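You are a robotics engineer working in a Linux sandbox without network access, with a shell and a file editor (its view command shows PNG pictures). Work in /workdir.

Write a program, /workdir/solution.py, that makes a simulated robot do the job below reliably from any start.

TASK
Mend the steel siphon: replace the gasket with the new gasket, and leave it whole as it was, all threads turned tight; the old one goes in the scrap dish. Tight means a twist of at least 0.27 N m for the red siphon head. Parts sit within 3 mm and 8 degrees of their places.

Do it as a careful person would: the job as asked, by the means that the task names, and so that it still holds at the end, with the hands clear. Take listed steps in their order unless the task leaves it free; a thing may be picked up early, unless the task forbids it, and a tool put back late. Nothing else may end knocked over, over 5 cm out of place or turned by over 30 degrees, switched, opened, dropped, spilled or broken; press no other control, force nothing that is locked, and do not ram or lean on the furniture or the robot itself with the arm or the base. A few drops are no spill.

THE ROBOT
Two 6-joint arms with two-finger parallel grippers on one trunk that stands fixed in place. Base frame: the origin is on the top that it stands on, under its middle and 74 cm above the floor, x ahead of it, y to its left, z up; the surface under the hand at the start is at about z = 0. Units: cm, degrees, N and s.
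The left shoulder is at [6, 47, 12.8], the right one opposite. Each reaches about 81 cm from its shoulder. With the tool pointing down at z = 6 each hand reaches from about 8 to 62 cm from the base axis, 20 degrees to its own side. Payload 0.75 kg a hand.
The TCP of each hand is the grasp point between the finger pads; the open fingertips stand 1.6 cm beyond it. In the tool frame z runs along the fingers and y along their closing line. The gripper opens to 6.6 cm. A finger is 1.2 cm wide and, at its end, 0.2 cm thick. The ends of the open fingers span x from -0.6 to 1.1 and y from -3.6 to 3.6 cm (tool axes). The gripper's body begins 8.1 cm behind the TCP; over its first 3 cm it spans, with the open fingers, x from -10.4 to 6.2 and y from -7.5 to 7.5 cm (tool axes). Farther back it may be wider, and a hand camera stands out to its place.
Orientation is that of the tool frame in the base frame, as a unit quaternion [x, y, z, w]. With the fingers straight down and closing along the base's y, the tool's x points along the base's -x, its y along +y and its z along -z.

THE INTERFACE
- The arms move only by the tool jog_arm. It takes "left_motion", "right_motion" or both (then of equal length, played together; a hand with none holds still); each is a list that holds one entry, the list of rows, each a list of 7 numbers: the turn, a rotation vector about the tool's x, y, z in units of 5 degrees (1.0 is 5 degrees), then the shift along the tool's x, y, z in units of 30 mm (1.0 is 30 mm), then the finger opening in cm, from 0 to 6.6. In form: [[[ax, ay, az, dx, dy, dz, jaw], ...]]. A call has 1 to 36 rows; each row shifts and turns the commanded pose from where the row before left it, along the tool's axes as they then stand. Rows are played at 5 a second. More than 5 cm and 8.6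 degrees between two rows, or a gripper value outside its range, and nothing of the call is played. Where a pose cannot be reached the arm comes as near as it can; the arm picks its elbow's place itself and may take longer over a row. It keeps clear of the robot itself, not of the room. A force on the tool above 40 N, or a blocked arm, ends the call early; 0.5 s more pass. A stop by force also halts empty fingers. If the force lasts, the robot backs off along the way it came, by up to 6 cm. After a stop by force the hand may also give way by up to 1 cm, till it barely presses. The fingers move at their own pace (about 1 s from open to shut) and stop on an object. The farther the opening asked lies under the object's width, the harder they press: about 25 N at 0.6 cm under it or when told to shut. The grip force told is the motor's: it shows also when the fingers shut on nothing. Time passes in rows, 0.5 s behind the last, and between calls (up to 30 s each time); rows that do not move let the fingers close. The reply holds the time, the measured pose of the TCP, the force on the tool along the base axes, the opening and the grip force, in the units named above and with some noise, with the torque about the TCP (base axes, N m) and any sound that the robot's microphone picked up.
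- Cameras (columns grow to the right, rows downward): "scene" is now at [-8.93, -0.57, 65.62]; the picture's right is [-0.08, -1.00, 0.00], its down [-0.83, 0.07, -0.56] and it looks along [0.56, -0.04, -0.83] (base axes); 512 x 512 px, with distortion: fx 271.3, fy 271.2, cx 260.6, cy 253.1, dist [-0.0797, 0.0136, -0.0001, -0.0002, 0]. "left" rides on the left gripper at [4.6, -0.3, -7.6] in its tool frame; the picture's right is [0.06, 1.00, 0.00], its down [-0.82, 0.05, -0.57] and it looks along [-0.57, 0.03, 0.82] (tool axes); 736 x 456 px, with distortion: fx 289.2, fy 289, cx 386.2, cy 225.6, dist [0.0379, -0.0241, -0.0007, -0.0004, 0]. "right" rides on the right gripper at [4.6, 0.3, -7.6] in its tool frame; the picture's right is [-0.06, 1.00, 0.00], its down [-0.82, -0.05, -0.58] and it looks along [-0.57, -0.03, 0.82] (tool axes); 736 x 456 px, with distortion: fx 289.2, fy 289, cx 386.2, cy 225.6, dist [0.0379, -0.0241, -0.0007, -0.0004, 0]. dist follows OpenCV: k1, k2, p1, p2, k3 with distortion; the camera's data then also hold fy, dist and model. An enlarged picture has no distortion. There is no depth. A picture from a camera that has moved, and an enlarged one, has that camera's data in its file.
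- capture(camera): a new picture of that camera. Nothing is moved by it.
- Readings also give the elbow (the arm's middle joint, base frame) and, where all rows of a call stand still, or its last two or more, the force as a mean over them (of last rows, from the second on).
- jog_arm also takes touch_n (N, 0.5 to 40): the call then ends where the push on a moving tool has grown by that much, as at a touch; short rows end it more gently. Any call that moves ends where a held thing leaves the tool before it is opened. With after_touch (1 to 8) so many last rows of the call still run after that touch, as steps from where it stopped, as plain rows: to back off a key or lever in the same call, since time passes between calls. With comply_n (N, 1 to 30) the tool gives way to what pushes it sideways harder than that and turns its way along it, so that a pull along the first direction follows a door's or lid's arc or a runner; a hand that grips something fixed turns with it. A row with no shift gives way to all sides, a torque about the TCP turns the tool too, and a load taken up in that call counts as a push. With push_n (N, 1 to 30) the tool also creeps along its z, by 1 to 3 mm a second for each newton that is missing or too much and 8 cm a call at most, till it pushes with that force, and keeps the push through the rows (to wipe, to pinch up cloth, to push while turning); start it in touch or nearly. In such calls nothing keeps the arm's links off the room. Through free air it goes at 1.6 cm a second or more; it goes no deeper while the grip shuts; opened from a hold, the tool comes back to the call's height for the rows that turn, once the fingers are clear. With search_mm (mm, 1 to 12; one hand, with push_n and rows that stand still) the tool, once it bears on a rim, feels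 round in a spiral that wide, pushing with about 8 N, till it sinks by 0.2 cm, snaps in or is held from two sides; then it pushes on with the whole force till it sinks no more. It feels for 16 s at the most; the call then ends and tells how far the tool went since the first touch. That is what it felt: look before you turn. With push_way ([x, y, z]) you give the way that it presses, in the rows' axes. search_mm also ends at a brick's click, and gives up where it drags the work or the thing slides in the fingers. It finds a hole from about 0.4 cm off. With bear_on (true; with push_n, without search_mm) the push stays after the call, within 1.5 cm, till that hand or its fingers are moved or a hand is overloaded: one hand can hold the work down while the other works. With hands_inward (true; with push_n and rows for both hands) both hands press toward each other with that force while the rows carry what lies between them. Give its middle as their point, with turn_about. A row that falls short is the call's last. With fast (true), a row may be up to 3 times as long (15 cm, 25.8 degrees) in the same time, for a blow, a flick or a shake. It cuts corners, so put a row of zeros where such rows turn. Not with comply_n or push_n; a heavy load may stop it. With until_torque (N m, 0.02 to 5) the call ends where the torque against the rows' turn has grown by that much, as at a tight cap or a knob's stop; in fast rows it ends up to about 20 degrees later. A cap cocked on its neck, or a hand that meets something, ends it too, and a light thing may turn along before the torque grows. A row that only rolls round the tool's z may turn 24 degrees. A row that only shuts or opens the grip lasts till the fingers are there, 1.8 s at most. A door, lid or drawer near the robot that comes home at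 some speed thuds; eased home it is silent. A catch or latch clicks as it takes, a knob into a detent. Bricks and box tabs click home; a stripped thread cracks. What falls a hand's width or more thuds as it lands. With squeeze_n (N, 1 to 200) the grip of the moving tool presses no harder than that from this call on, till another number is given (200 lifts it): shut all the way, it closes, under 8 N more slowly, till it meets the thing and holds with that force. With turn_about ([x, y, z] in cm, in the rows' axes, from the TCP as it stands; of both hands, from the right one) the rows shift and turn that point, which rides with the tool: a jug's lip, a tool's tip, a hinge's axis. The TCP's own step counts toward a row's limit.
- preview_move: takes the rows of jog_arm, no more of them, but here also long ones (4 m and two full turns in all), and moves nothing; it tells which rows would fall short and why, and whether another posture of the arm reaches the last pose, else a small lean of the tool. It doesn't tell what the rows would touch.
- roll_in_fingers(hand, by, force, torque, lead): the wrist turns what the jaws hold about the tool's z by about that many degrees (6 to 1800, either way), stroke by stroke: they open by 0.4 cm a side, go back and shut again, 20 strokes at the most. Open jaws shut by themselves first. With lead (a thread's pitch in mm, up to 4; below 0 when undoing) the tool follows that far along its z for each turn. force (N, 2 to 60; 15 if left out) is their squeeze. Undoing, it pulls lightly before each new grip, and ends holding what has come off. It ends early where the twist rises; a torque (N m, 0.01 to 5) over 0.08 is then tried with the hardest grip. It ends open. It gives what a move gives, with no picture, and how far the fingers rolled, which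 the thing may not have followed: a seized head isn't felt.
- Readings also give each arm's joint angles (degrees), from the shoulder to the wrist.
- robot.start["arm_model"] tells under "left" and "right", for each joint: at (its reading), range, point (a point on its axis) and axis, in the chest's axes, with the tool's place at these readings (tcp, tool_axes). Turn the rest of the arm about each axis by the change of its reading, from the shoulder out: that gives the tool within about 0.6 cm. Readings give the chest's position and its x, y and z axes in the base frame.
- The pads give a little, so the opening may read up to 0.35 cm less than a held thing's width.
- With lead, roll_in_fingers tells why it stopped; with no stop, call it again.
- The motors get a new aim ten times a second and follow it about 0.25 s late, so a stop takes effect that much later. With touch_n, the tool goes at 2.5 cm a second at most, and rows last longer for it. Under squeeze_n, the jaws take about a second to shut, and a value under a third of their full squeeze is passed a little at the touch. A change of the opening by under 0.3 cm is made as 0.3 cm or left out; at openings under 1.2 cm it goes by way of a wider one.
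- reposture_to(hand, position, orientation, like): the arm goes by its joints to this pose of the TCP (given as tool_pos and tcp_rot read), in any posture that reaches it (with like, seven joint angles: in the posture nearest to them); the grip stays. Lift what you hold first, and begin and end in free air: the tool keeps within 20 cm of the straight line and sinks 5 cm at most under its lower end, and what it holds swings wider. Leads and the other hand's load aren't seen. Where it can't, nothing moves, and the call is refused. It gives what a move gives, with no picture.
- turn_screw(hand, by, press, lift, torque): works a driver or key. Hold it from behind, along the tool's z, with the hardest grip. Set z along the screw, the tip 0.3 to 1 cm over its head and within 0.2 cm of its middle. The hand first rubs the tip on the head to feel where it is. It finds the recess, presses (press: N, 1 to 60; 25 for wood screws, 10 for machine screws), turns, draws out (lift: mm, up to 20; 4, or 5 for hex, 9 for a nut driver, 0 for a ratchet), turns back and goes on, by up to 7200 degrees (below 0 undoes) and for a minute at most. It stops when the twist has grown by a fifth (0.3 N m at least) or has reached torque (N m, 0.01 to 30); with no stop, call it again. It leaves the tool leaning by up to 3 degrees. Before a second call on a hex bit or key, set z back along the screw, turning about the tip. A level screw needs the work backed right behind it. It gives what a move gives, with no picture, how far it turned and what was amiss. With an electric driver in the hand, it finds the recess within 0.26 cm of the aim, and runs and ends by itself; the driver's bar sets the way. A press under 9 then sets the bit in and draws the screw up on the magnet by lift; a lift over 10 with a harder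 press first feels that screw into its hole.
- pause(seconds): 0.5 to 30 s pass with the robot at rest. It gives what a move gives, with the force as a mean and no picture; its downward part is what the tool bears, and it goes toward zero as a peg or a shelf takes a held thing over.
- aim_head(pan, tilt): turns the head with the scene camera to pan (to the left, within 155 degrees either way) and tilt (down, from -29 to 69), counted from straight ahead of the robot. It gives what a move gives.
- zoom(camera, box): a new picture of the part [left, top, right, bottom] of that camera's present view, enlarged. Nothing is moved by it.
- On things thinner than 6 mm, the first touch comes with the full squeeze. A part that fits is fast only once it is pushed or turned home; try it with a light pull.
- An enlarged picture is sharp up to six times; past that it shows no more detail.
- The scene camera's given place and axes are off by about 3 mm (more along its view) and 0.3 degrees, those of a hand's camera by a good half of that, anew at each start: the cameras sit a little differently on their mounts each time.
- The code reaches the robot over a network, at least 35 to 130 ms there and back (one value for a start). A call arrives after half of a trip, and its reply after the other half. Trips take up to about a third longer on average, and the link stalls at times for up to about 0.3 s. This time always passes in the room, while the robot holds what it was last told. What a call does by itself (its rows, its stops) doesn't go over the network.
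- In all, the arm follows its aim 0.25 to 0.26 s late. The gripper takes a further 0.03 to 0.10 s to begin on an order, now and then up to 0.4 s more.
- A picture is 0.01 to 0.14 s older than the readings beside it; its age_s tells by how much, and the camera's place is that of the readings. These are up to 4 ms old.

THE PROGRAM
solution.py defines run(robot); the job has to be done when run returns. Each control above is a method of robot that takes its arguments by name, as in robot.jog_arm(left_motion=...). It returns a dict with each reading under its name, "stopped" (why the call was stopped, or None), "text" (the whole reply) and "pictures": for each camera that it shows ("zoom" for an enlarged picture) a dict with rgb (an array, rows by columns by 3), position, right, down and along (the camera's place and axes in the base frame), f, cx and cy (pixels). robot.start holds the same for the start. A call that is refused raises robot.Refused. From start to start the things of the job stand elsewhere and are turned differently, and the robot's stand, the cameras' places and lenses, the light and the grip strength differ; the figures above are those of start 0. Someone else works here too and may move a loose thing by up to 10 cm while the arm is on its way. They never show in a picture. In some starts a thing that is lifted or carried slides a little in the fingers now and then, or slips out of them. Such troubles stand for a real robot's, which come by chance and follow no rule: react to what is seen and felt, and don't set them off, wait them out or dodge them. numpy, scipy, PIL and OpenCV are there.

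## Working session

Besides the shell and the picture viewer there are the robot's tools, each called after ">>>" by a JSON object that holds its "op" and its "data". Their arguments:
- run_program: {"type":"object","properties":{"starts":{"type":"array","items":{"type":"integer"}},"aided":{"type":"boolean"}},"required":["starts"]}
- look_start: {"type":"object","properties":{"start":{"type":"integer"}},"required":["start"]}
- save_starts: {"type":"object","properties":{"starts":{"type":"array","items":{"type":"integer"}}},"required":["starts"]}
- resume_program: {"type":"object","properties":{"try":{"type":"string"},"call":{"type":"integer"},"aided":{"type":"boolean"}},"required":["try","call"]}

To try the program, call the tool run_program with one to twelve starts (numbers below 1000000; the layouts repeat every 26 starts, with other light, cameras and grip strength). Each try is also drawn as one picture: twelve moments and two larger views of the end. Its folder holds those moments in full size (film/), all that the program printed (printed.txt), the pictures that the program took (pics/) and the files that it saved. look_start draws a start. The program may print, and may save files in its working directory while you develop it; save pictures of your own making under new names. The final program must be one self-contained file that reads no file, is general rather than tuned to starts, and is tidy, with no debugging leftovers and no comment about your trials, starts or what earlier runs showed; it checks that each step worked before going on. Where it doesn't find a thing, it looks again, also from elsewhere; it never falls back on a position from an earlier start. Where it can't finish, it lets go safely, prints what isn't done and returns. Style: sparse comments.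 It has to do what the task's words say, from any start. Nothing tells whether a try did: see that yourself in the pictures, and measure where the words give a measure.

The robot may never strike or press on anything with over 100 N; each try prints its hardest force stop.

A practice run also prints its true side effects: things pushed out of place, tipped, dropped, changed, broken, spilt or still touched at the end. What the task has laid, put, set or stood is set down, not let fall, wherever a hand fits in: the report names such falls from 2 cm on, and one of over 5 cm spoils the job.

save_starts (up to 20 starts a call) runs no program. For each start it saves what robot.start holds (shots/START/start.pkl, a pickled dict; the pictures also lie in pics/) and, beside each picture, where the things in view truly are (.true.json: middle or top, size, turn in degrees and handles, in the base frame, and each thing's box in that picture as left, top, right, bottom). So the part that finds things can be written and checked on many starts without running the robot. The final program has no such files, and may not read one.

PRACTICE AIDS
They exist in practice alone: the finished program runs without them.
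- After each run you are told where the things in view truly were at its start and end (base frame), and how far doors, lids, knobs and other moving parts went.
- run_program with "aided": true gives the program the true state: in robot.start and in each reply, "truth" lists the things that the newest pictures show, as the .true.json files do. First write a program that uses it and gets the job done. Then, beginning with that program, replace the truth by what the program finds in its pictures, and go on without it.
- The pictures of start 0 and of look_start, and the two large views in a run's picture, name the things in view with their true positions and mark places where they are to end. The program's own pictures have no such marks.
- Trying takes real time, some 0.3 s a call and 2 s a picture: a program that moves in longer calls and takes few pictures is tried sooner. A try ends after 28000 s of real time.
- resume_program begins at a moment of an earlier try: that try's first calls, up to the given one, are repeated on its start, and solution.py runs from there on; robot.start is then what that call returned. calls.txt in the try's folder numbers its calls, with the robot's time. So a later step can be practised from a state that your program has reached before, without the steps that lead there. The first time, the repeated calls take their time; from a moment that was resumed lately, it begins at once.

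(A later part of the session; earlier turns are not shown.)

```bash
cd /workdir; cat src/a_arm.py
```

```text
"""Replaces the gasket of a soda siphon.

The left hand unscrews the head and changes the gaskets while the right hand holds the dip tube with its valve and
spring. The motors' readings are some degrees off, so every grasp and fit is measured in pictures first.
"""
from contextlib import suppress
from copy import copy

import cv2
import numpy as np
from scipy.spatial import ConvexHull, KDTree
from scipy.spatial.transform import Rotation

UP = np.array([0.0, 0.0, 1.0])
FLAT = np.array([1.0, 1.0, 0.0])
EYE = np.eye(3)
OPEN = 6.6
STIFFNESS = np.array([0.75, 3.5, 3.0, 0.7, 0.65, 0.4])  # N m per degree of each joint
MISREADING = np.array([0.6, 0.7, 0.8, 2.0, 2.0, 3.0])  # degrees that each joint's reading may be off


class Miss(Exception):
    """A step did not work."""


def norm(v):
    return float(np.linalg.norm(v))


def unit(v):
    return np.asarray(v, float) / norm(v)


def wrap(angle, period=360):
    return (angle + period / 2) % period - period / 2


def turn(degrees):
    return cv2.Rodrigues(np.radians(np.asarray(degrees, float)))[0]


def turn_of(R):
    return np.degrees(Rotation.from_matrix(R).as_rotvec())


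def heading(v):
    return float(np.degrees(np.arctan2(v[1], v[0])))


def toward(azimuth):
    return turn(UP * azimuth)[:, 0]


def tool_axes(azimuth, pitch=90, roll=0):
    """Fingers toward `azimuth` and `pitch` below level; with no roll the camera is underneath or behind."""
    return turn(UP * azimuth) @ turn([0, 90 + pitch, 0]) @ turn(UP * roll)


class Chain:
    """The kinematics of an arm's six joints."""

    def __init__(self, model, chest):
        self.live = [i for i, axis in enumerate(model['axis']) if norm(axis) > 0.5]
        self.home, self.limits, points, axes = (np.array(model[k], float)[self.live] for k in ('at', 'range', 'point', 'axis'))
        self.points = points + chest
        self.axes = axes / np.linalg.norm(axes, axis=1, keepdims=True)
        self.tcp = np.array(model['tcp'], float) + chest
        self.R = Rotation.from_matrix(np.array(model['tool_axes'], float).T).as_matrix()
        self.shoulder = self.points[1]
        self.upper, self.fore = norm(self.points[2] - self.points[1]), norm(self.points[4] - self.points[2])
        self.hand = norm(self.tcp - self.points[4])

    def links(self, q):
        """The tool's pose, and a point and the direction of each joint's axis."""
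        R, t, points, axes = EYE, np.zeros(3), [], []
        for point, axis, angle in zip(self.points, self.axes, q - self.home):
            points.append(R @ point + t)
            axes.append(R @ axis)
            R = R @ turn(axis * angle)
            t = points[-1] - R @ point
        return R @ self.tcp + t, R @ self.R, np.array(points), np.array(axes)

    def pose(self, q):
        return self.links(q)[:2]

    def solve(self, p, R, q):
        q = np.array(q, float)
        for _ in range(60):
            at, axes_now, points, axes = self.links(q)
            error = np.r_[p - at, 20 * np.radians(turn_of(R @ axes_now.T))]
            if norm(error) < 0.005:
                break
            J = np.vstack([np.cross(axes, at - points).T, 20 * axes.T])
            step = np.degrees(np.linalg.solve(J.T @ J + 0.5 * np.eye(6), J.T @ error))
            q = np.clip(q + step * min(1.0, 20 / max(np.abs(step).max(), 1e-9)), *self.limits.T)
        return q

    def posture(self, p, R, wrist=(0, 70)):
        """Joint angles for a pose, with the forearm's roll and the wrist's bend near `wrist`; None if out of reach."""
        q = np.array([heading(p - self.shoulder) * np.sign(self.axes[0, 2]), 0, 100, *wrist, 0])
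        _, axes_now, _, axes = self.links(q)
        q[5] = np.clip(heading(axes_now.T @ R[:, 0]) * np.sign(axes[5] @ axes_now[:, 2]), -170, 170)
        q = self.solve(p, R, q)
        at, axes_now = self.pose(q)
        room = min((q - self.limits[:, 0]).min(), (self.limits[:, 1] - q).min())
        return q if norm(at - p) + norm(turn_of(R @ axes_now.T)) < 0.2 and room > 5 else None


class Link:
    """Calls the robot and keeps its newest readings."""

    def __init__(self, robot):
        self.robot, self.state = robot, dict(robot.start)
        self.arms = [Arm(self, side) for side in ('left', 'right')]

    def call(self, control, **arguments):
        try:
            reply = getattr(self.robot, control)(**arguments)
        except self.robot.Refused as refusal:
            raise Miss(f'{control} was refused: {refusal}') from refusal
        self.state.update(reply)
        for arm in self.arms:
            if f'{arm.side}_tool_pos' in reply:
                arm.read()
        return reply

    def picture(self, camera, box=None):
        if box is None:
            return View(self.call('capture', camera=camera)['pictures'][camera])
        return View(self.call('zoom', camera=camera, box=box)['pictures']['zoom'])


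class Arm:
    """Moves one arm in true poses, making up for reading errors, sag and joint friction."""

    def __init__(self, link, side):
        self.link, self.side = link, side
        self.chain = Chain(link.state['arm_model'][side], np.array(link.state['chest position'], float))
        self.offsets, self.load, self.way, self.trim = np.zeros((4, 6))
        self.jaw = OPEN
        self.held, self.gauged_at = None, None
        self.read()
        self.command, self.aim = self.reading(), self.q
        self.mount = self.camera = View(link.state['pictures'][side]).seen_from(*self.command)

    def told(self, name):
        return np.array(self.link.state[f'{self.side}_{name}'], float)

    def reading(self):
        return self.told('tool_pos'), Rotation.from_quat(self.told('tcp_rot')).as_matrix()

    def read(self):
        self.q = self.chain.solve(*self.reading(), self.told('joint angles')[self.chain.live])

    @property
    def gap(self):
        return float(self.told('finger_gap'))

    @property
    def at(self):
        return self.pose(self.q)[0]

    @property
    def goal(self):
        return self.pose(self.aim)

    def pose(self, q):
        return self.chain.pose(q + self.offsets)

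    def frame(self, changes=()):
        return self.pose(self.q + (changes[self] if self in changes else 0))

    def adopt(self, change):
        self.offsets, self.gauged_at = self.offsets + change, self.q

    def doubt(self):
        """How far the offsets may be off; that grows with the way from where they were last measured."""
        if self.gauged_at is None:
            return MISREADING
        return MISREADING * min(0.15 + np.abs(self.q - self.gauged_at)[:5].max() / 100, 0.6)

    def bodies(self, q, gap):
        """The gripper and the links as they stand at the true joint angles q."""
        p, R, points, _ = self.chain.links(q)
        hand = fingers(gap, FINGER_BULK) + [(block, np.zeros(3), EYE) for block in GRIPPER]
        links = []
        for start, end in ((points[1], points[2]), (points[2], points[4])):
            along, across = unit(end - start), unit(np.cross(end - start, UP + 1e-6))
            links.append((LINK, start, np.column_stack([across, np.cross(along, across), along])))
        return [(shape, p + R @ place, R @ axes) for shape, place, axes in hand] + links[::-1]

    def azimuth(self, p):
        return heading(p - self.chain.shoulder)

    def leaned(self, p, R):
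        """R, leaning outward just enough for the arm to reach p."""
        chain = self.chain
        axis = unit(np.cross(p - chain.shoulder, UP))
        for angle in np.arange(0, 45, 0.5):
            tilted = turn(axis * angle) @ R
            if norm(p - chain.hand * tilted[:, 2] - chain.shoulder) < chain.upper + chain.fore - 1.2:
                break
        return tilted

    def raised(self, q, height):
        """The true joint angles that hold the tool at least that high over where q has it."""
        p, R = self.chain.pose(q)
        p = p + UP * max(height - p[2], 0)
        return self.chain.solve(p, self.leaned(p, R), q)

    def backed(self, q, distance):
        p, R = self.chain.pose(q)
        p = p - distance * R[:, 2]
        return self.chain.solve(p, self.leaned(p, R), q)

    def carrying(self, p, yaw):
        """The tool's pose that has the held thing upright at p, or as nearly upright as the arm's reach allows."""
        R = turn(UP * yaw) @ self.held.R.T
        R = self.leaned(p - R @ self.held.p, R)
        return p - R @ self.held.p, R

    def lead(self, q):
        """How far the command has to lie beyond q."""
        p, _, points, axes = self.chain.links(q)
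        sag = np.zeros(6)
        sag[1:3] = 0.0205 * np.cross(0.75 * points[4] + 0.25 * p - points[1:3], UP) @ axes[1]
        sag[3:5] = 0.011 * axes[3:5] @ np.cross(p - points[4], UP)
        friction = np.array([0.2, 0.15 + 0.5 * abs(sag[1]), 0.4, 0.2, 0.07, 0.12])
        return sag + friction * self.way + self.trim + self.load

    def play(self, poses, **options):
        rows = []
        for p, R in poses:
            p0, R0 = self.command
            w = turn_of(R0.T @ R)
            n = int(max(norm(p - p0) / 4.5, norm(w) / 8.2)) + 1
            for k in range(n):
                shift = (p - p0) @ R0 @ turn(w * k / n)
                rows.append([*map(float, w / n / 5), *map(float, shift / n / 3), float(self.jaw)])
            self.command = p, R
        for k in range(0, len(rows), 36):
            reply = self.link.call('jog_arm', **{f'{self.side}_motion': [rows[k:k + 36]]}, **options)
            trouble = reply['stopped'] or ('out of reach' in reply['text'] and 'it could not reach its aim')
            if trouble:
                self.aim, self.command = self.q, self.reading()
                self.load[:] = 0
            if self.held and self.gap < self.held.width - 1.2:
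                lost, self.held = self.held, None
                lost.on = lost.p = None
                raise Miss(f'the {lost.name} slipped out of the {self.side} hand')
            if trouble:
                raise Miss(f'the {self.side} arm stopped: {trouble}')

    def follow(self, path, start=None):
        last, poses = self.aim if start is None else start, []
        for q in path:
            self.way = np.clip(self.way + (q - last) / 0.06, -1, 1)
            poses.append(self.chain.pose(q + self.lead(q)))
            last = q
        self.aim = last
        self.play(poses)

    @staticmethod
    def eased(seconds):
        u = np.linspace(0, 1, int(seconds * 6.25) + 2)[1:]
        return u - 0.25 * np.sin(2 * np.pi * u) / (2 * np.pi)

    def line(self, p, R=None, speed=10.0, rest=0):
        p0, R0 = self.goal
        w = np.zeros(3) if R is None else turn_of(R @ R0.T)
        q, path = self.aim + self.offsets, []
        for s in self.eased(max(norm(p - p0) / speed, norm(w) / 35)):
            q = self.chain.solve(p0 + s * (p - p0), turn(s * w) @ R0, q)
            path.append(q - self.offsets)
        self.follow(path + path[-1:] * rest)

    def back(self, distance, speed=8.0):
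        self.line(*self.chain.pose(self.backed(self.aim + self.offsets, distance)), speed=speed)

    def step(self, shift, speed=10.0, rest=0):
        self.line(self.goal[0] + shift, speed=speed, rest=rest)

    def swing(self, q, speed=35.0):
        """Goes by the joints to the readings q."""
        self.follow([self.aim + s * (q - self.aim) for s in self.eased(np.abs(q - self.aim).max() / speed)])

    def rolled(self, degrees):
        """The aim with the last joint turned, anticlockwise as seen from behind the tool."""
        _, R, _, axes = self.chain.links(self.aim)
        return self.aim - np.eye(6)[5] * degrees * np.sign(axes[5] @ R[:, 2])

    def roll(self, degrees):
        self.swing(self.rolled(degrees), speed=48)

    def wiggle(self, degrees):
        self.follow([self.rolled(degrees * share) for share in (0.5, 1, 1, 0.5, 0, -0.5, -1, -1, -0.5, 0)])

    def stir(self, radius):
        """Goes round in a level spiral, out to that radius and back."""
        (p, R), u = self.goal, np.linspace(0, 1, 33)[1:]
        places = [p + radius * np.sin(np.pi * s) * toward(1080 * s) for s in u]
        self.follow([self.chain.solve(place, R, self.aim + self.offsets) - self.offsets for place in places])

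    def twist(self):
        """The torque that resists a clockwise roll."""
        return -float(self.told('moment') @ self.reading()[1][:, 2])

    def settle(self, tolerance=0.05):
        p, R = self.goal
        for corrections in range(4):
            q = self.q
            at, axes = self.pose(q)
            if norm(p - at) > (1.2 if corrections else 2.5):
                self.aim = q
                self.back(4)
                raise Miss(f'the {self.side} hand is held up')
            if norm(p - at) < tolerance and norm(turn_of(R @ axes.T)) < 8 * tolerance:
                break
            error = self.aim - q
            short = (np.abs(self.way) > 0.9) & (error * self.way > 0)
            self.trim = np.clip(0.9 * self.trim + 0.3 * error * short, -1, 1)
            self.follow([self.aim], start=q)

    def reposture(self, q):
        """Goes to the readings q in one move of the robot's own, which also sets its commanded pose anew."""
        self.way, self.trim, self.load = np.zeros((3, 6))
        p, R = self.chain.pose(q + self.lead(q))
        like = np.zeros(7)
        like[self.chain.live] = q
        self.link.call('reposture_to', hand=self.side, position=p.tolist(),
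                       orientation=Rotation.from_matrix(R).as_quat().tolist(), like=like.tolist())
        self.command, self.aim = (p, R), q
        if np.abs(self.q - q).max() > 15:
            self.aim = self.q
            raise Miss(f'the {self.side} arm did not reach its posture')

    def grip(self, jaw, squeeze=200):
        self.jaw = jaw
        self.play([self.command] * 2, squeeze_n=squeeze)

    def hold(self, thing):
        """Notes that a thing is now between the fingers, which have centred it."""
        (p, R), (origin, axes) = thing.frame(), self.frame()
        if thing.round:
            R = turn(UP * (heading(axes[:, 1]) - 90))
        thing.on, thing.p, thing.R = self, (p - origin) @ axes * [1, 0, 1], axes.T @ R
        self.held = thing

    def release(self, jaw=OPEN):
        self.held = None
        self.grip(jaw)

    def press(self, newtons):
        """Leans on the joints so that the tool pushes down with that force where it stands."""
        p, _, points, axes = self.chain.links(self.aim)
        self.load = np.cross(axes, p - points) @ (-UP * newtons) / 100 / STIFFNESS
        self.follow([self.aim] * 2)

    def lag(self):
        return self.at[2] - self.goal[0][2]

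    def lower(self, height):
        """Sinks in small steps until the held thing stands, as it should at about that height; tells whether it does."""
        least = self.lag()
        for _ in range(20):
            self.step(-0.2 * UP, speed=2)
            least, above = min(least, self.lag()), self.held.at[2] - height
            if self.lag() > least + (0.35 if above < 0.4 else 0.7):
                self.follow([self.q], start=self.q)
                return True
            if above < -1.5:
                break
        return False

    def look(self, box=None):
        """A picture of the hand's camera, placed in the tool's frame."""
        taken = self.link.picture(self.side, box)
        R = taken.R.T @ self.mount.R
        self.q = self.chain.solve(taken.p - R @ self.mount.p, R, self.q)
        view = taken.moved(self.camera.p, self.camera.R)
        view.arm, view.q, view.cover = self, self.q, (copy(view), fingers(self.gap, FINGER_BULK))
        return view

    def placed(self, view, change=0.0):
        return view.carried(*self.pose(view.q + change))

    def calibrate_camera(self):
        """Finds how the camera sits on its mount from where it sees the fingertips."""
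        view = self.link.picture(self.side).moved(self.mount.p, self.mount.R)
        tips = fingers(self.gap, FINGER_TIP) + fingers(self.gap, FINGER_ROOT)
        x, agreeing, wanted = fit(lambda x: [(view.shifted(x), tips)], [0.2] * 6, (24, 12, 6, 3))
        if agreeing.sum() < 0.6 * wanted.sum():
            raise Miss(f'the {self.side} camera does not show its fingertips clearly')
        self.camera = view.shifted(x)
```

```bash
cd /workdir; cat src/b_vis.py src/c_shapes.py
```

```text
# Weights of red, green and blue that make each material bright; at a border the earlier material is sought.
TINTS = {'brass': (0.5, 2.0, -2.5), 'white': (0, 0, 2.0), 'red': (1.5, -1.5, 0), 'black': (-0.5, -0.5, -0.5),
         'hole': (-0.7, -0.7, -0.7), 'wood': (2.5, 0, -2.5), 'blue': (-1.5, 0, 1.5), 'grey': (-0.6, -0.6, -0.6),
         'light': (0.33, 0.34, 0.33)}


def square(size):
    return np.ones((size, size), np.uint8)


class View:
    """A picture with its camera; the rows of R are right, down and along."""

    def __init__(self, picture):
        self.rgb = np.asarray(picture['rgb'])[..., :3]
        self.p = np.array(picture['position'], float)
        self.R = Rotation.from_matrix(np.array([picture[k] for k in ('right', 'down', 'along')], float)).as_matrix()
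        self.f = np.array([picture['f'], picture.get('fy', picture['f'])], float)
        self.c = np.array([picture['cx'], picture['cy']], float) - 0.5
        self.dist = np.array(picture.get('dist', np.zeros(5)), float)
        self.size = np.array(self.rgb.shape[1::-1])
        self.smooth = cv2.GaussianBlur(self.rgb.astype(np.float32), (0, 0), 0.8)
        few = self.smooth[::4, ::4].reshape(-1, 3)
        self.level = max(float(np.percentile(few.max(1), 85)), 40.0)
        self.table = np.median(few[few.max(1) > 0.7 * few.max(1).mean()], axis=0) + 1
        self.channels, self.arm, self.q, self.cover = {}, None, None, None

    def moved(self, p, R):
        view = copy(self)
        view.p, view.R = p, R
        return view

    def shifted(self, x):
        return self.moved(self.p + x[:3], self.R @ turn(x[3:6]).T)

    def seen_from(self, p, R):
        return self.moved((self.p - p) @ R, self.R @ R)

    def carried(self, p, R):
        return self.moved(p + R @ self.p, self.R @ R.T)

    def project(self, points):
        c = (np.asarray(points, float) - self.p) @ self.R.T
        z = np.maximum(c[..., 2], 1e-3)
        x, y = c[..., 0] / z, c[..., 1] / z
        k1, k2, p1, p2, k3 = self.dist
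        r2 = np.minimum(x * x + y * y, 3.0)
        g = 1 + r2 * (k1 + r2 * (k2 + r2 * k3))
        u = x * g + 2 * p1 * x * y + p2 * (r2 + 2 * x * x)
        v = y * g + p1 * (r2 + 2 * y * y) + 2 * p2 * x * y
        return np.stack([u, v], -1) * self.f + self.c

    def rays(self, uv):
        K = np.array([[self.f[0], 0, self.c[0]], [0, self.f[1], self.c[1]], [0, 0, 1]])
        flat = cv2.undistortPoints(np.asarray(uv, float).reshape(-1, 1, 2), K, self.dist).reshape(-1, 2)
        d = np.column_stack([flat, np.ones(len(flat))]) @ self.R
        return d / np.linalg.norm(d, axis=1, keepdims=True)

    def box(self, point, radius):
        """The part of the picture to enlarge for a look at what lies within `radius` of a point."""
        half = self.size * np.clip(radius * self.f[1] / norm(point - self.p) / self.size[1], 1 / 12, 0.5)
        middle = np.clip(self.project(point), half, self.size - half)
        return [int(round(c)) for c in (*(middle - half), *(middle + half))]

    def channel(self, stuff):
        if stuff not in self.channels:
            self.channels[stuff] = self.smooth @ np.array(TINTS[stuff], np.float32) / self.level
        return self.channels[stuff]

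    def sample(self, stuff, uv):
        flat = np.asarray(uv, np.float32).reshape(-1, uv.shape[-2], 2)
        values = cv2.remap(self.channel(stuff), flat[..., 0], flat[..., 1], cv2.INTER_LINEAR, borderMode=cv2.BORDER_REPLICATE)
        return values.reshape(uv.shape[:-1])

    def shows(self, uv):
        """Which pixels lie in the picture and are not covered by the camera's own fingers."""
        inside = np.all((uv >= 3) & (uv <= self.size - 4), axis=-1)
        if self.cover and inside.any():
            inside[inside] = stuff_at(*self.cover, uv[inside])[0] == ''
        return inside

    def mask(self, stuff):
        r, g, b = np.moveaxis(self.smooth / self.table, 2, 0)
        if stuff == 'hole':
            # A grey gasket looks like its own shadow, but for its dark bore.
            ring = cv2.morphologyEx(g, cv2.MORPH_CLOSE, square(int(1.6 * self.f[0] / self.p[2]) | 1))
            return (g < 0.66 * ring) & (ring > 0.15) & (ring < 0.75)
        return {'red': (g < 0.52 * r) & (r > 0.2),
                'blue': (b > 1.4 * r) & (b > 0.25),
                'wood': (b < 0.78 * r) & (g > 0.6 * r) & (g < 0.93 * r) & (r > 0.35),
                'black': np.maximum(r, b) < 0.33}[stuff]

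    def blobs(self, stuff, height, least, most):
        """The middles of the patches of a colour whose area (in square cm) fits a thing at that height."""
        mask = self.mask(stuff).astype(np.uint8)
        for operation in (cv2.MORPH_CLOSE, cv2.MORPH_OPEN):
            mask = cv2.morphologyEx(mask, operation, square(3))
        _, _, stats, middles = cv2.connectedComponentsWithStats(mask)
        found = []
        for pixels, d in zip(stats[1:, 4], self.rays(middles)[1:]):
            far = (height - self.p[2]) / min(d[2], -1e-6)
            if 0 < far < 130 and least < pixels * (d @ self.R[2]) ** 3 * far ** 2 / self.f.prod() < most:
                found.append(self.p + far * d)
        return found


class Lathe:
    """A turned shape: (radius, height, material of the piece that starts there), bottom to top."""

    def __init__(self, *profile):
        self.rz = np.array([p[:2] for p in profile], float)
        self.stuff = [p[2] for p in profile[:-1]]
        self.middle = UP * self.rz[:, 1].mean()

    def points(self, s):
        i = s[:, 0].astype(int)
        r, z = (self.rz[i] + s[:, 1:2] * (self.rz[i + 1] - self.rz[i])).T
        return np.column_stack([r * np.cos(s[:, 2]), r * np.sin(s[:, 2]), z])

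    def surface(self):
        return self.points(np.array([(i, t, a) for i, (start, end) in enumerate(zip(self.rz, self.rz[1:]))
                                     for t in np.arange(0, 1, 2 / norm(end - start))
                                     for a in np.arange(0, 6.2, 1.5 / max(start[0], end[0], 1))]))

    def borders(self, eye, step):
        """Places (piece, fraction, angle) on rims and flanks, and a neighbour of each along its line."""
        places, beside = [], []
        distance, bearing = max(np.hypot(*eye[:2]), 1e-6), np.arctan2(eye[1], eye[0])
        for i, ((r0, z0), (r1, z1)) in enumerate(zip(self.rz, self.rz[1:])):
            if r0 > 0:
                a = np.linspace(0, 2 * np.pi, int(np.clip(2 * np.pi * r0 / step, 16, 90)), endpoint=False)
                places.append(np.column_stack([0 * a + i, 0 * a, a]))
                beside.append(places[-1] + [0, 0, 0.01])
            cosine = (r0 - (r1 - r0) / (z1 - z0) * (z0 - eye[2])) / distance if z1 != z0 else 1
            if abs(cosine) < 1:
                n = int(np.clip(np.hypot(r1 - r0, z1 - z0) / step, 1, 40))
                t = (np.arange(n) + 0.5) / n
                for side in (-1, 1):
                    places.append(np.column_stack([0 * t + i, t, 0 * t + bearing + side * np.arccos(cosine)]))
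                    beside.append(places[-1] + [0, 0.01, 0])
        return np.vstack(places), np.vstack(beside)

    def cast(self, o, d):
        """The distance to the first hit of each ray, and the piece that it hits."""
        best, piece = np.full(len(d), np.inf), np.zeros(len(d), int)
        with np.errstate(all='ignore'):
            for i, ((r0, z0), (r1, z1)) in enumerate(zip(self.rz, self.rz[1:])):
                if z1 == z0:
                    t = (z0 - o[2]) / d[:, 2]
                    r = np.hypot(o[0] + t * d[:, 0], o[1] + t * d[:, 1])
                    hits = [(t, (r - r0) * (r - r1) <= 0)]
                else:
                    k = (r1 - r0) / (z1 - z0)
                    r = r0 + k * (o[2] - z0)
                    a = d[:, 0] ** 2 + d[:, 1] ** 2 - (k * d[:, 2]) ** 2
                    b = d[:, :2] @ o[:2] - k * r * d[:, 2]
                    root = np.sqrt(b * b - a * (o[:2] @ o[:2] - r * r))
                    hits = [(t, (o[2] + t * d[:, 2] - z0) * (o[2] + t * d[:, 2] - z1) <= 0)
                            for t in ((-b - root) / a, (-b + root) / a)]
                for t, within in hits:
                    nearer = within & (t > 0) & (t < best)
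                    best[nearer], piece[nearer] = t[nearer], i
        return best, piece


class Hull:
    """A convex shape of one material around the corners of some blocks (xs, ys, zs)."""

    def __init__(self, stuff, *blocks, hollow=False):
        self.hollow = hollow
        self.corners = np.array([(x, y, z) for xs, ys, zs in blocks for x in xs for y in ys for z in zs], float)
        self.stuff, self.hull, self.middle = [stuff], ConvexHull(self.corners), self.corners.mean(0)

    def points(self, s):
        a, b = self.corners[s[:, 0].astype(int)], self.corners[s[:, 2].astype(int)]
        return a + s[:, 1:2] * (b - a)

    def edges(self, between, step):
        """Places (corner, fraction, corner) along the edges between a face and those of its neighbours that are marked."""
        places = []
        for i, k in zip(*np.nonzero(between)):
            a, b = np.delete(self.hull.simplices[i], k)
            n = int(np.clip(norm(self.corners[a] - self.corners[b]) / step, 1, 20))
            places += [(a, t, b) for t in (np.arange(n) + 0.5) / n]
        return np.array(places).reshape(-1, 3)

    def surface(self):
        normals = self.hull.equations[:, :3] @ [1, 2.3, 4.9]
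        return np.vstack([self.corners, self.points(self.edges(normals[:, None] > normals[self.hull.neighbors] + 1e-6, 1.5))])

    def distance(self, points):
        """At most the distance from the nearest of the points."""
        return (points @ self.hull.equations[:, :3].T + self.hull.equations[:, 3]).max(1).min()

    def borders(self, eye, step):
        """Places on the silhouette, and a neighbour of each along its line."""
        facing = self.hull.equations @ np.append(eye, 1) > 0
        places = self.edges(facing[:, None] & ~facing[self.hull.neighbors], step)
        return places, places + [0, 0.01, 0]

    def cast(self, o, d):
        slope = d @ self.hull.equations[:, :3].T
        with np.errstate(all='ignore'):
            t = -(self.hull.equations @ np.append(o, 1)) / slope
        near, far = np.where(slope < 0, t, -np.inf).max(1), np.where(slope >= 0, t, np.inf).min(1)
        return np.where((near > 0) & (near <= far), far if self.hollow else near, np.inf), np.zeros(len(d), int)


def stuff_at(view, bodies, uv):
    """The material that each pixel should show, and how far off it is. A body is (shape, place, axes)."""
    d = view.rays(uv)
    stuff, best = np.full(len(d), '', object), np.full(len(d), np.inf)
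    for shape, p, axes in bodies:
        back = np.linalg.inv(axes)
        t, piece = shape.cast(back @ (view.p - p), d @ back.T)
        nearer = t < best
        stuff[nearer], best[nearer] = np.array(shape.stuff, object)[piece[nearer]], t[nearer]
    return stuff, best


class Outline:
    """The borders between materials that a view should show of some bodies, and where it does show them."""

    def __init__(self, view, bodies):
        found = []
        for k, (shape, p, axes) in enumerate(bodies):
            if set(shape.stuff) == {'vague'}:
                continue
            eye = np.linalg.solve(axes, view.p - p)
            places, beside = shape.borders(eye, 7 * norm(eye - shape.middle) / view.f[0])
            local = shape.points(places)
            world = local @ axes.T + p
            uv = view.project(world)
            keep = view.shows(uv) & ((world - view.p) @ view.R[2] > 1)
            if not keep.any():
                continue
            local, world, uv = local[keep], world[keep], uv[keep]
            n = (view.project(shape.points(beside[keep]) @ axes.T + p) - uv)[:, ::-1] * [1, -1]
            n /= np.linalg.norm(n, axis=1, keepdims=True) + 1e-12
            (a, far_a), (b, far_b) = stuff_at(view, bodies, uv - 0.25 * n), stuff_at(view, bodies, uv + 0.25 * n)
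            in_front = np.minimum(far_a, far_b) > np.linalg.norm(world - view.p, axis=1) - 0.6
            for i in np.nonzero((a != b) & (a != 'vague') & (b != 'vague') & in_front)[0]:
                stuff = next((s for s in TINTS if s in (a[i], b[i])), None)
                if stuff:
                    found.append((k, local[i], uv[i], n[i] if a[i] == stuff else -n[i], stuff, '' in (a[i], b[i])))
        nothing = np.zeros(0, int), np.zeros((0, 3)), np.zeros((0, 2)), np.zeros((0, 2)), (), ()
        self.body, self.local, self.uv, self.normal, self.stuff, self.outer = map(np.array, zip(*found) if found else nothing)
        self.view, self.wanted = view, self.body

    def keep(self, which):
        for name in ('body', 'local', 'uv', 'normal', 'stuff', 'outer'):
            setattr(self, name, getattr(self, name)[which])
        return self

    def brightness(self, uv):
        """Samples each border's own channel at its row of pixels."""
        values = np.zeros(uv.shape[:2])
        for stuff in set(self.stuff):
            values[self.stuff == stuff] = self.view.sample(stuff, uv[self.stuff == stuff])
        return values

    def contrast(self, inside, outside):
        """Grey may be lighter than what lies behind it, or darker."""
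        return np.where((self.stuff == 'grey')[:, None], abs(inside - outside), inside - outside)

    def best_shift(self, reach):
        """The shift in the picture that lays the whole outline on the strongest edges, and their strength."""
        step = max(reach / 20, 1.0)
        shifts = np.mgrid[-20:21, -20:21].reshape(2, -1).T * step
        uv, across = self.uv[:, None] + shifts, (1.5 + step) * self.normal[:, None]
        drop = np.clip(self.contrast(self.brightness(uv - across), self.brightness(uv + across)), -0.1, 0.3).mean(0)
        best = np.argmax(drop * (1 - 0.15 * (shifts ** 2).sum(1) / (20 * step) ** 2))
        return shifts[best], drop[best]

    def seek(self, reach):
        """Moves each border to the nearest strong edge across it, and drops those that have none."""
        if not len(self.body):
            return self
        t = np.arange(-reach - 2, reach + 2.01, 0.5)
        lines = self.uv[:, None] + t[:, None] * self.normal[:, None]
        along = self.normal[:, None, ::-1] * [1, -1]
        level = sum(self.brightness(lines + k * along) for k in (-1.5, 0, 1.5)) / 3
        drop, t = self.contrast(level[:, :-4], level[:, 4:]), t[3:-3]
        peak = (drop[:, 1:-1] >= drop[:, :-2]) & (drop[:, 1:-1] >= drop[:, 2:])
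        j = np.argmax(np.where(peak, np.minimum(drop[:, 1:-1], 0.3), 0) * np.exp(-0.5 * (t / reach) ** 2), axis=1)
        i = np.arange(len(j))
        before, top, after = drop[i, j], drop[i, j + 1], drop[i, j + 2]
        fine = 0.25 * np.clip((before - after) / np.minimum(before - 2 * top + after, -1e-6), -1, 1)
        self.uv = self.uv + self.normal * (t[j] + fine)[:, None]
        dark_beyond = self.view.sample('light', self.uv + 2.5 * self.normal) < 0.25
        behind_robot = self.outer & ~np.isin(self.stuff, ('black', 'grey')) & dark_beyond
        self.wanted = self.body[~behind_robot]
        return self.keep((top > 0.06) & peak[i, j] & ~behind_robot & self.view.shows(self.uv))

    def world(self, bodies):
        points = np.zeros_like(self.local)
        for k, (_, p, axes) in enumerate(bodies):
            points[self.body == k] = self.local[self.body == k] @ axes.T + p
        return points

    def errors(self, view, bodies):
        return ((view.project(self.world(bodies)) - self.uv) * self.normal).sum(1)


def likeliest(errors, x, spread, noise, outlier):
    """Robust least squares; `spread` is how far each number is expected to lie from zero."""
    free = np.nonzero(spread)[0]
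    x = x.copy()
    for _ in range(3):
        r = errors(x)
        J = np.column_stack([(errors(x + d) - r) / 1e-3 for d in 1e-3 * np.diag(spread)[free]])
        w = 1 / (noise ** 2 * (1 + (r / outlier) ** 2))
        curvature, slope = J.T @ (w[:, None] * J) + np.eye(len(free)), J.T @ (w * r) + x[free] / spread[free]
        x[free] -= spread[free] * np.linalg.solve(curvature, slope)
    return x


def rough_fit(model, spread, groups, reach):
    """A first x, from sliding each group of bodies over each picture by up to `reach` cm."""
    x, marks = np.zeros(len(spread)), []
    for k, (view, bodies) in enumerate(model(x)):
        whole = Outline(view, bodies)
        for group in groups:
            outline = copy(whole).keep(np.isin(whole.body, group))
            if len(outline.uv) >= 8:
                middle = outline.world(bodies).mean(0)
                shift, strength = outline.best_shift(reach * view.f[0] / norm(middle - view.p))
                if strength > 0.08:
                    marks.append((k, outline, view.project(middle) + shift))

    def errors(x):
        scenes = model(x)
        return np.concatenate([scenes[k][0].project(o.world(scenes[k][1]).mean(0)) - uv for k, o, uv in marks])

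    for outlier in (30, 10, 4) if marks else ():
        x = likeliest(errors, x, spread, 2.0, outlier)
    return x


def fit(model, spread, reaches=(12, 8, 5, 3), x=None):
    """Fits x so that the outlines of model(x) = [(view, bodies), ...] lie on the pictures' edges.

    Gives x and, for each body, how many places of its outline agree and how many were looked for.
    """
    spread = np.asarray(spread, float)
    x = np.zeros(len(spread)) if x is None else x
    outlines = []

    def errors(x):
        return np.concatenate([o.errors(*scene) for o, scene in zip(outlines, model(x))])

    for reach in reaches:
        outlines = [Outline(*scene).seek(reach) for scene in model(x)]
        x = likeliest(errors, x, spread, max(0.9, reach / 4), max(0.6, reach / 5))
    agreeing = np.concatenate([o.body for o in outlines])[np.abs(errors(x)) < 1.5]
    wanted, count = np.concatenate([o.wanted for o in outlines]), max(len(bodies) for _, bodies in model(x))
    return x, np.bincount(agreeing, minlength=count), np.bincount(wanted, minlength=count)


def gasket_shape(stuff):
    return Lathe((0, 0, stuff), (1.08, 0, stuff), (1.25, 0.7, stuff), (1.85, 0.7, stuff), (1.85, 1.6, stuff),
                 (0.66, 1.6, 'hole'), (0.55, 1.45, 'hole'), (0.55, 0.1, 'hole'), (0, 0.1))


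BOTTLE = [Lathe((0, 0, 'black'), (5.5, 0, 'black'), (5.5, 1.33, 'black'), (5.22, 1.5, 'steel'), (5.22, 12.3, 'steel'),
                (4.9, 13.6, 'steel'), (4.0, 14.8, 'steel'), (2.6, 16.0, 'steel'), (1.85, 16.6, 'steel'),
                (1.85, 18.5, 'steel'), (1.3, 18.5, 'black'), (1.3, 15, 'black'), (0, 15))]
HEAD = [Lathe((2.1, 0, 'vague'), (2.6, 0, 'red'), (2.6, 3.0, 'red'), (1.8, 4.4, 'red'), (1.8, 7.0, 'red'),
              (1.4, 7.4, 'red'), (0, 7.4)),
        Hull('grey', ([1.17], [-0.7, 0.7], [7.0, 7.55]), ([5.94], [-0.7, 0.7], [5.9, 6.22])),
        Hull('steel', ([-1.7, -4.6], [-0.52, 0.52], [5.07, 5.43]), ([-1.7, -4.6], [-0.2, 0.2], [4.78, 5.72])),
        Hull('vague', ([-4.6], [-0.6, 0.6], [4.5, 5.9]), ([-5.8], [-0.6, 0.6], [5.6]), ([-7.1], [-0.6, 0.6], [3, 4.4]))]
TUBE = [Lathe((0, -15, 'white'), (0.5, -15, 'white'), (0.5, 0, 'white'), (1.8, 0, 'white'), (1.8, 0.9, 'white'),
              (1.02, 0.9, 'brass'), (1.02, 2.2, 'brass'), (0.75, 2.2, 'vague'), (0.8, 4.4, 'vague'), (0, 4.4))]
STAND = [Lathe((0, 0, 'wood'), (4.45, 0, 'wood'), (4.45, 1.2, 'wood'), (1.5, 1.2, 'wood'), (1.5, 7.5, 'wood'), (0, 7.5))]
DISH = [Hull('blue', ([-6.5, 6.5], [-4.1, 4.1], [2.5]), ([-5.6, 5.6], [-5, 5], [2.5]),
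             ([-6.25, 6.25], [-3.85, 3.85], [0]), ([-5.35, 5.35], [-4.75, 4.75], [0]), hollow=True)]
MAST = [Lathe((0, 0, 'vague'), (5.1, 0, 'vague'), (5.1, 5.5, 'vague'), (4.2, 6, 'vague'), (3.5, 10.5, 'vague'), (0, 10.5)),
        Hull('vague', ([-2.5, 2.3], [-2, 2], [9]), ([-18, -8], [-2.2, 2.2], [33])),
        Hull('vague', ([-30, -16], [-2.5, 2.5], [33]), ([-24, -11], [-2.5, 2.5], [60]))]
ARM_BASE = Lathe((0, 0, 'vague'), (11, 0, 'vague'), (11, 2.5, 'vague'), (6.5, 2.5, 'vague'), (6.5, 18, 'vague'), (0, 18))

# A finger in the tool's frame, with its pad at y = 0, and the blocks of the gripper's body.
FINGER_TIP = Hull('black', ([-0.18, 0.80], [0, 0.2], [1.67]), ([-0.80, 1.84], [0, 0.65], [-2]))
FINGER_ROOT = Hull('vague', ([-1.0, 2.05], [-0.1, 0.95], [-1.7]), ([-2, 4], [-0.1, 5], [-6]))
FINGER_BULK = Hull('vague', ([-0.35, 0.95], [-0.12, 0.4], [1.85]), ([-0.95, 2.1], [-0.12, 1.2], [-2]),
                   ([-2.8, 3.2], [-0.12, 3.2], [-5]), ([-3, 3], [-0.12, 4.2], [-7.4]))
GRIPPER = [Hull('vague', ([-2.8, 2.8], [-7.5, 7.5], [-10.7, -8.1])), Hull('vague', ([0, 6.2], [-1.5, 1.5], [-9.6, -7.3])),
           Hull('vague', ([-11.3, -3], [-2.3, 2.3], [-14.6, -10.7])), Hull('vague', ([-3.3, 3.3], [-3.3, 3.3], [-23, -10.7]))]
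LINK = Hull('vague', ([-3.2, 3.2], [-3.2, 3.2], [0, 32]))

RIM, SEAT, FLANGE, HEAD_TIGHT, HEAD_LOOSE = 18.5, 17.8, 19.4, 17.27, 18.17  # heights on the bottle
LABEL = 100  # degrees of the bottle's girth
DISH_FLOOR = 0.4
PITCH, THREAD = 0.3, 1080  # cm a turn, and degrees from tight to free


def fingers(gap, shape):
    return [(shape, np.array([0, side * gap / 2, 0]), np.diag([1.0, side, 1.0])) for side in (-1, 1)]


def surface(bodies):
    """Points on the surfaces of some bodies."""
    return np.vstack([shape.surface() @ axes.T + p for shape, p, axes in bodies])


class Thing:
    """A thing with its pose on the table, on another thing or in a hand."""

    def __init__(self, name, shapes, patch=None, yaws=(0,), width=0.0):
        self.name, self.shapes, self.patch, self.yaws, self.width = name, shapes, patch, yaws, width
        self.on, self.p, self.R, self.squash = None, None, EYE, EYE
        self.round = len(yaws) == 1

    def frame(self, changes=()):
        """Its pose in the base frame, with `changes` made to it and to what carries it."""
        p, R = self.p, self.R
        if self in changes:
            p, R = p + changes[self][:3], turn(changes[self][3:]) @ R
        if self.on is None:
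            return p, R
        origin, axes = self.on.frame(changes)
        return origin + axes @ p, axes @ R

    def adopt(self, change):
        self.p, self.R = self.p + change[:3], turn(change[3:]) @ self.R

    def bodies(self, changes=()):
        p, R = self.frame(changes)
        return [(shape, p, R @ self.squash) for shape in self.shapes]

    def put(self, on, p, yaw=0.0):
        self.on, self.p, self.R, self.squash = on, np.array(p, float), turn(UP * yaw), EYE

    def play(self, distance):
        """How far its place and turn on the table may be off, in cm and degrees."""
        return distance, distance, 0, 0, 0, 0 if self.round else 15 * distance

    @property
    def at(self):
        return self.frame()[0]

    @property
    def yaw(self):
        return heading(self.frame()[1][:, 0])
```

```bash
cd /workdir; cat mk.sh; cat dev/neck.py; cat dev/pinch.py; cat dev/state.py; cat dev/t.py; cat dev/mocks.sh; ls; ls dev | head -80
```

```text
cd /workdir; cat src/[a-z]_*.py > solution.py
if [ "$1" = final ]; then python3 -m py_compile solution.py && echo built final; exit; fi
cat dev/debug.py dev/record.py >> solution.py
if [ -n "$1" ]; then echo "RESUME=('$1',$2)" >> solution.py; else echo "RESUME=None" >> solution.py; fi
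cat dev/harness.py >> solution.py; python3 -m py_compile solution.py && echo built
exec(open('/workdir/dev/state.py').read())
ims=[]
def dark(j,v):
    ch,a=j.match([v],j.known(),[j.bottle],{j.bottle:j.bottle.play(LOOSE),v:SCENE},2.0); v=v.shifted(ch[v])
    c=j.bottle.p+ch[j.bottle][:3]+UP*RIM
    s=v.sample('light',v.project([[c+0.9*toward(a) for a in range(0,360,15)]]))[0]
    u=v.project([c])[0]; r=int(3.5*v.f[0]/50)
    ims.append(cv2.resize(cv2.getRectSubPix(v.rgb,(2*r,2*r),tuple(map(float,u))),(100,100),interpolation=cv2.INTER_CUBIC))
    return np.median(s),np.percentile(s,70)
for name in runs('036','037'):
    st,log=rlog(name); G=pickle.load(open(f'/workdir/runs/{name}/gauges.pkl','rb'))
    go=[g for g in G if list(g['sought'])==['old gasket'] and g['things']['old gasket'][0]=='bottle']
    gn=[g for g in G if list(g['sought'])==['new gasket'] and g['things']['new gasket'][0] is None]
    gt=[g for g in G if 'dip tube' in g['sought'] and 'new gasket' in g['sought']]
    if not (go and gn and gt): continue
    j,log,G,restore=world(name); res=[]
    for g in (go[0],gn[0],gt[0]):
        restore(g); at_rest(j); j.right.held=None; j.tube.on=j.tube.p=None; j.old.on=j.old.p=None; j.new.on=j.new.p=None
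        k=max(k for k in range(g['n']) if log[k][0]=='capture' and log[k][1].get('camera')=='scene')
        res.append(dark(j,pic(log,k)))
    print(name[-2:],np.array(res).ravel())
grid(ims,cols=12)
exec(open('/workdir/dev/state.py').read())
out=[]
for name in runs('031','032','034','036','037'):
    G=pickle.load(open(f'/workdir/runs/{name}/gauges.pkl','rb'))
    gs=[g for g in G if list(g['sought'])==['old gasket'] and g['things']['old gasket'][0]=='left' and g['ok']]
    if not gs: continue
    g=gs[0]; i=G.index(g); p0=g['things']['old gasket'][1]
    line=[l for l in open(f'/workdir/runs/{name}/debug.txt') if l.startswith(f"{g['n']} gauge")][0]
    ch=[float(x) for x in line.split('old[')[1].split(']')[0].split()]
    w=open(f'/workdir/runs/{name}/debug.txt').read().split('STEP taking the old')[-1].split('STEP')[0].count('w[')
    out.append((1.67-(p0[2]+ch[2]-1.6),name[1:3]+'_'+name.split('start')[1],ch[3:5],w))
for o in sorted(out): print(f'{o[0]:.2f} {o[1]} t{np.hypot(*o[2]):.0f} w{o[3]}',end=' | ')
exec(open('/workdir/dev/t.py').read())
import collections,os
def runs(*pre): return [n for n in sorted(os.listdir('/workdir/runs')) if n.startswith(pre) and os.path.exists(f'/workdir/runs/{n}/gauges.pkl')]
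def world(name):
    st,log=rlog(name); G=pickle.load(open(f'/workdir/runs/{name}/gauges.pkl','rb'))
    class Rb: Refused=KeyError; start=st
    j=Job(Rb)
    def restore(g,arms=True):
        own={None:None,'left':j.left,'right':j.right,**{t.name:t for t in j.things}}
        for t in j.things: on,t.p,t.R,t.squash=g['things'][t.name]; t.on=own[on]
        for a,s in zip(j.arms,g['arms']):
            a.offsets,a.q,a.gauged_at,h,a.aim=s[:5]; a.held=own[h]; a.camera=a.camera.moved(*s[5:7])
        j.link.state.update(g['state'])
    restore(G[0]); i=[k for k,(n,kw,r) in enumerate(log) if kw.get('camera')=='scene'][0]
    j.scene=pic(log,i); j.map_table(j.scene); j.first_mark,j.label=90,0
    return j,log,G,restore
def at_rest(j):
    for a in j.arms: a.q=a.aim=j.folded(a); a.offsets=np.zeros(6)
import json,pickle,glob,sys,time
for _f in sorted(glob.glob('/workdir/src/[a-z]_*.py')): exec(compile(open(_f).read(),_f,'exec'))
from PIL import Image
np.set_printoptions(precision=2,suppress=True,linewidth=200)
def load(f):
    f=f.rsplit('.',1)[0] if f.endswith(('.png','.json')) else f
    d=json.load(open(f+'.json')); d['rgb']=np.array(Image.open(f+'.png').convert('RGB')); return View(d)
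def truth(s):
    return {t['name']:{'centre':t.get('top'),**t} for t in json.load(open(f'/workdir/shots/{s}/pics/000_scene.true.json'))['things']}
def draw(v,bodies,s=2,reach=None,box=None):
    o=Outline(v,bodies)
    im=cv2.resize(v.rgb,None,fx=s,fy=s,interpolation=cv2.INTER_CUBIC)
    for u in (o.uv+0.5)*s-0.5: cv2.circle(im,(int(round(u[0])),int(round(u[1]))),1,(0,255,0),-1)
    if reach:
        for u in (o.seek(reach).uv+0.5)*s-0.5: cv2.circle(im,(int(round(u[0])),int(round(u[1]))),1,(255,0,255),-1)
    if box is not None: im=im[max(0,int(box[1]*s)):int(box[3]*s),max(0,int(box[0]*s)):int(box[2]*s)]
    return im
def grid(ims,out='/workdir/pics/m.png',cols=2):
    W=max(i.shape[1] for i in ims);H=max(i.shape[0] for i in ims)
    M=np.zeros((H*((len(ims)+cols-1)//cols),W*cols,3),np.uint8)
    for j,i in enumerate(ims): M[H*(j//cols):H*(j//cols)+i.shape[0],W*(j%cols):W*(j%cols)+i.shape[1]]=i
    Image.fromarray(M).save(out)
def logged(run):
    return pickle.load(open(glob.glob(f'/workdir/runs/{run:03d}_*/log.pkl')[0],'rb'))
def pic(log,i):
    return View(list(log[i][2]['pictures'].values())[0])
class Replay:
    """a robot whose state can be set to a moment of a log"""
    Refused=KeyError
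    def __init__(s,run): s.start,s.log=logged(run); s.i=0
    def capture(s,**k):
        d={}
        for n,kw,r in s.log[:s.i+1]:
            if not isinstance(r,str): d.update(r)
        return d
    zoom=capture
def dots(im,v,P,s=1,col=(0,255,255)):
    P=P[(P-v.p)@v.R[2]>1]
    for u in (v.project(P)+0.5)*s-0.5:
        if abs(u).max()<5000: cv2.circle(im,(int(round(u[0])),int(round(u[1]))),1,col,-1)
    return im
def replay(run,upto,src=None):
    """runs the run's own solution on its log up to a call; gives the job and the placed views of its gauges"""
    import types,os,io,contextlib
    d=glob.glob(f'/workdir/runs/{run:03d}_*')[0]; text=open(d+'/solution.py').read().split('import time as _time')[0]
    ns={}; exec(text,ns); st,log=logged(run); got={}
    class Stop(BaseException): pass
    class Rb:
        start=st; Refused=KeyError; n=0
        def __getattr__(s,name):
            def call(**k):
                if s.n>=min(upto,len(log)): raise Stop
                assert log[s.n][0]==name,(s.n,name,log[s.n][0]); s.n+=1; r=log[s.n-1][2]
                if isinstance(r,str): raise KeyError(r)
                return r
            return call
    rb=Rb(); G=ns['World'].gauge; keep={}
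    def g(self,views,sought,*a,**k):
        import copy as C
        keep['job']=self; n=rb.n
        snap=lambda: ({t.name:(t.on,None if t.p is None else t.p.copy(),t.R.copy(),t.squash) for t in self.things},[(x.offsets.copy(),x.q.copy(),x.gauged_at,x.held,x.aim) for x in self.arms],dict(self.link.state))
        got[n]=dict(views=views,sought=sought,args=(a,k),before=snap())
        try: return G(self,views,sought,*a,**k)
        finally: got[n]['after']=snap(); got[n]['placed']=[v.arm.placed(v) if v.arm else v for v in views]
    ns['World'].gauge=g
    with contextlib.suppress(Stop,ns['Miss']),contextlib.redirect_stdout(io.StringIO()): ns['run'](rb)
    ns['World'].gauge=G
    return keep['job'],got,ns
def restore(job,snap):
    for t in job.things: t.on,t.p,t.R,t.squash=snap[0][t.name]
    for a,s in zip(job.arms,snap[1]): a.offsets,a.q,a.gauged_at,a.held,a.aim=s
    job.link.state=dict(snap[2])
def rlog(name): return pickle.load(open(f'/workdir/runs/{name}/log.pkl','rb'))
def rows(name,a,b,side='left'):
    log=rlog(name)[1]
    for i in range(a,min(b,len(log))):
        n,kw,r=log[i]
        if isinstance(r,str): print(i,'REFUSED',r[:150])
        elif side+'_motion' in kw:
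            m=np.array(kw[side+'_motion'][0]); print(i,len(m),'rot',(m[:,:3].sum(0)*5).round().astype(int),'sh',(m[:,3:6].sum(0)*3).round(1),'gap',r[side+'_finger_gap'],'F',r[side+'_ft_force'],'Mz',r[side+'_moment'][2],'p',r[side+'_tool_pos'],'STOP'*bool(r['stopped']))
cd /workdir; export OMP_NUM_THREADS=1
for s in 0 3 5; do python3 dev/mock.py $s 2>&1 | tail -2 | cut -c1-200 & done; wait; for k in 1 2 3 4; do python3 dev/mock.py $k ${1:-0.1} $k 2>&1 | tail -2 | cut -c1-200 & done; wait
__pycache__
build.sh
dev
last.sh
mk.sh
mont.py
pics
runs
shots
solution.py
src
start0
base.py
debug.py
e1.py
e2.py
e3.py
e4.py
e5.py
e6.py
e7.py
e8.py
e9.py
ecc.py
exp_tube.py
extract.py
final_035.py
fuzz.sh
g.py
geo1.py
harness.py
holes.py
holes2.py
mc.py
mock.py
mocks.sh
moved.py
movetest.py
neck.py
pinch.py
plantest.py
record.py
shapes.py
sight.py
slides.py
spot_old.py
src_035
state.py
sub.py
t.py
tight.py
tools.py
touch.py
vis.py
vis_old.py
```

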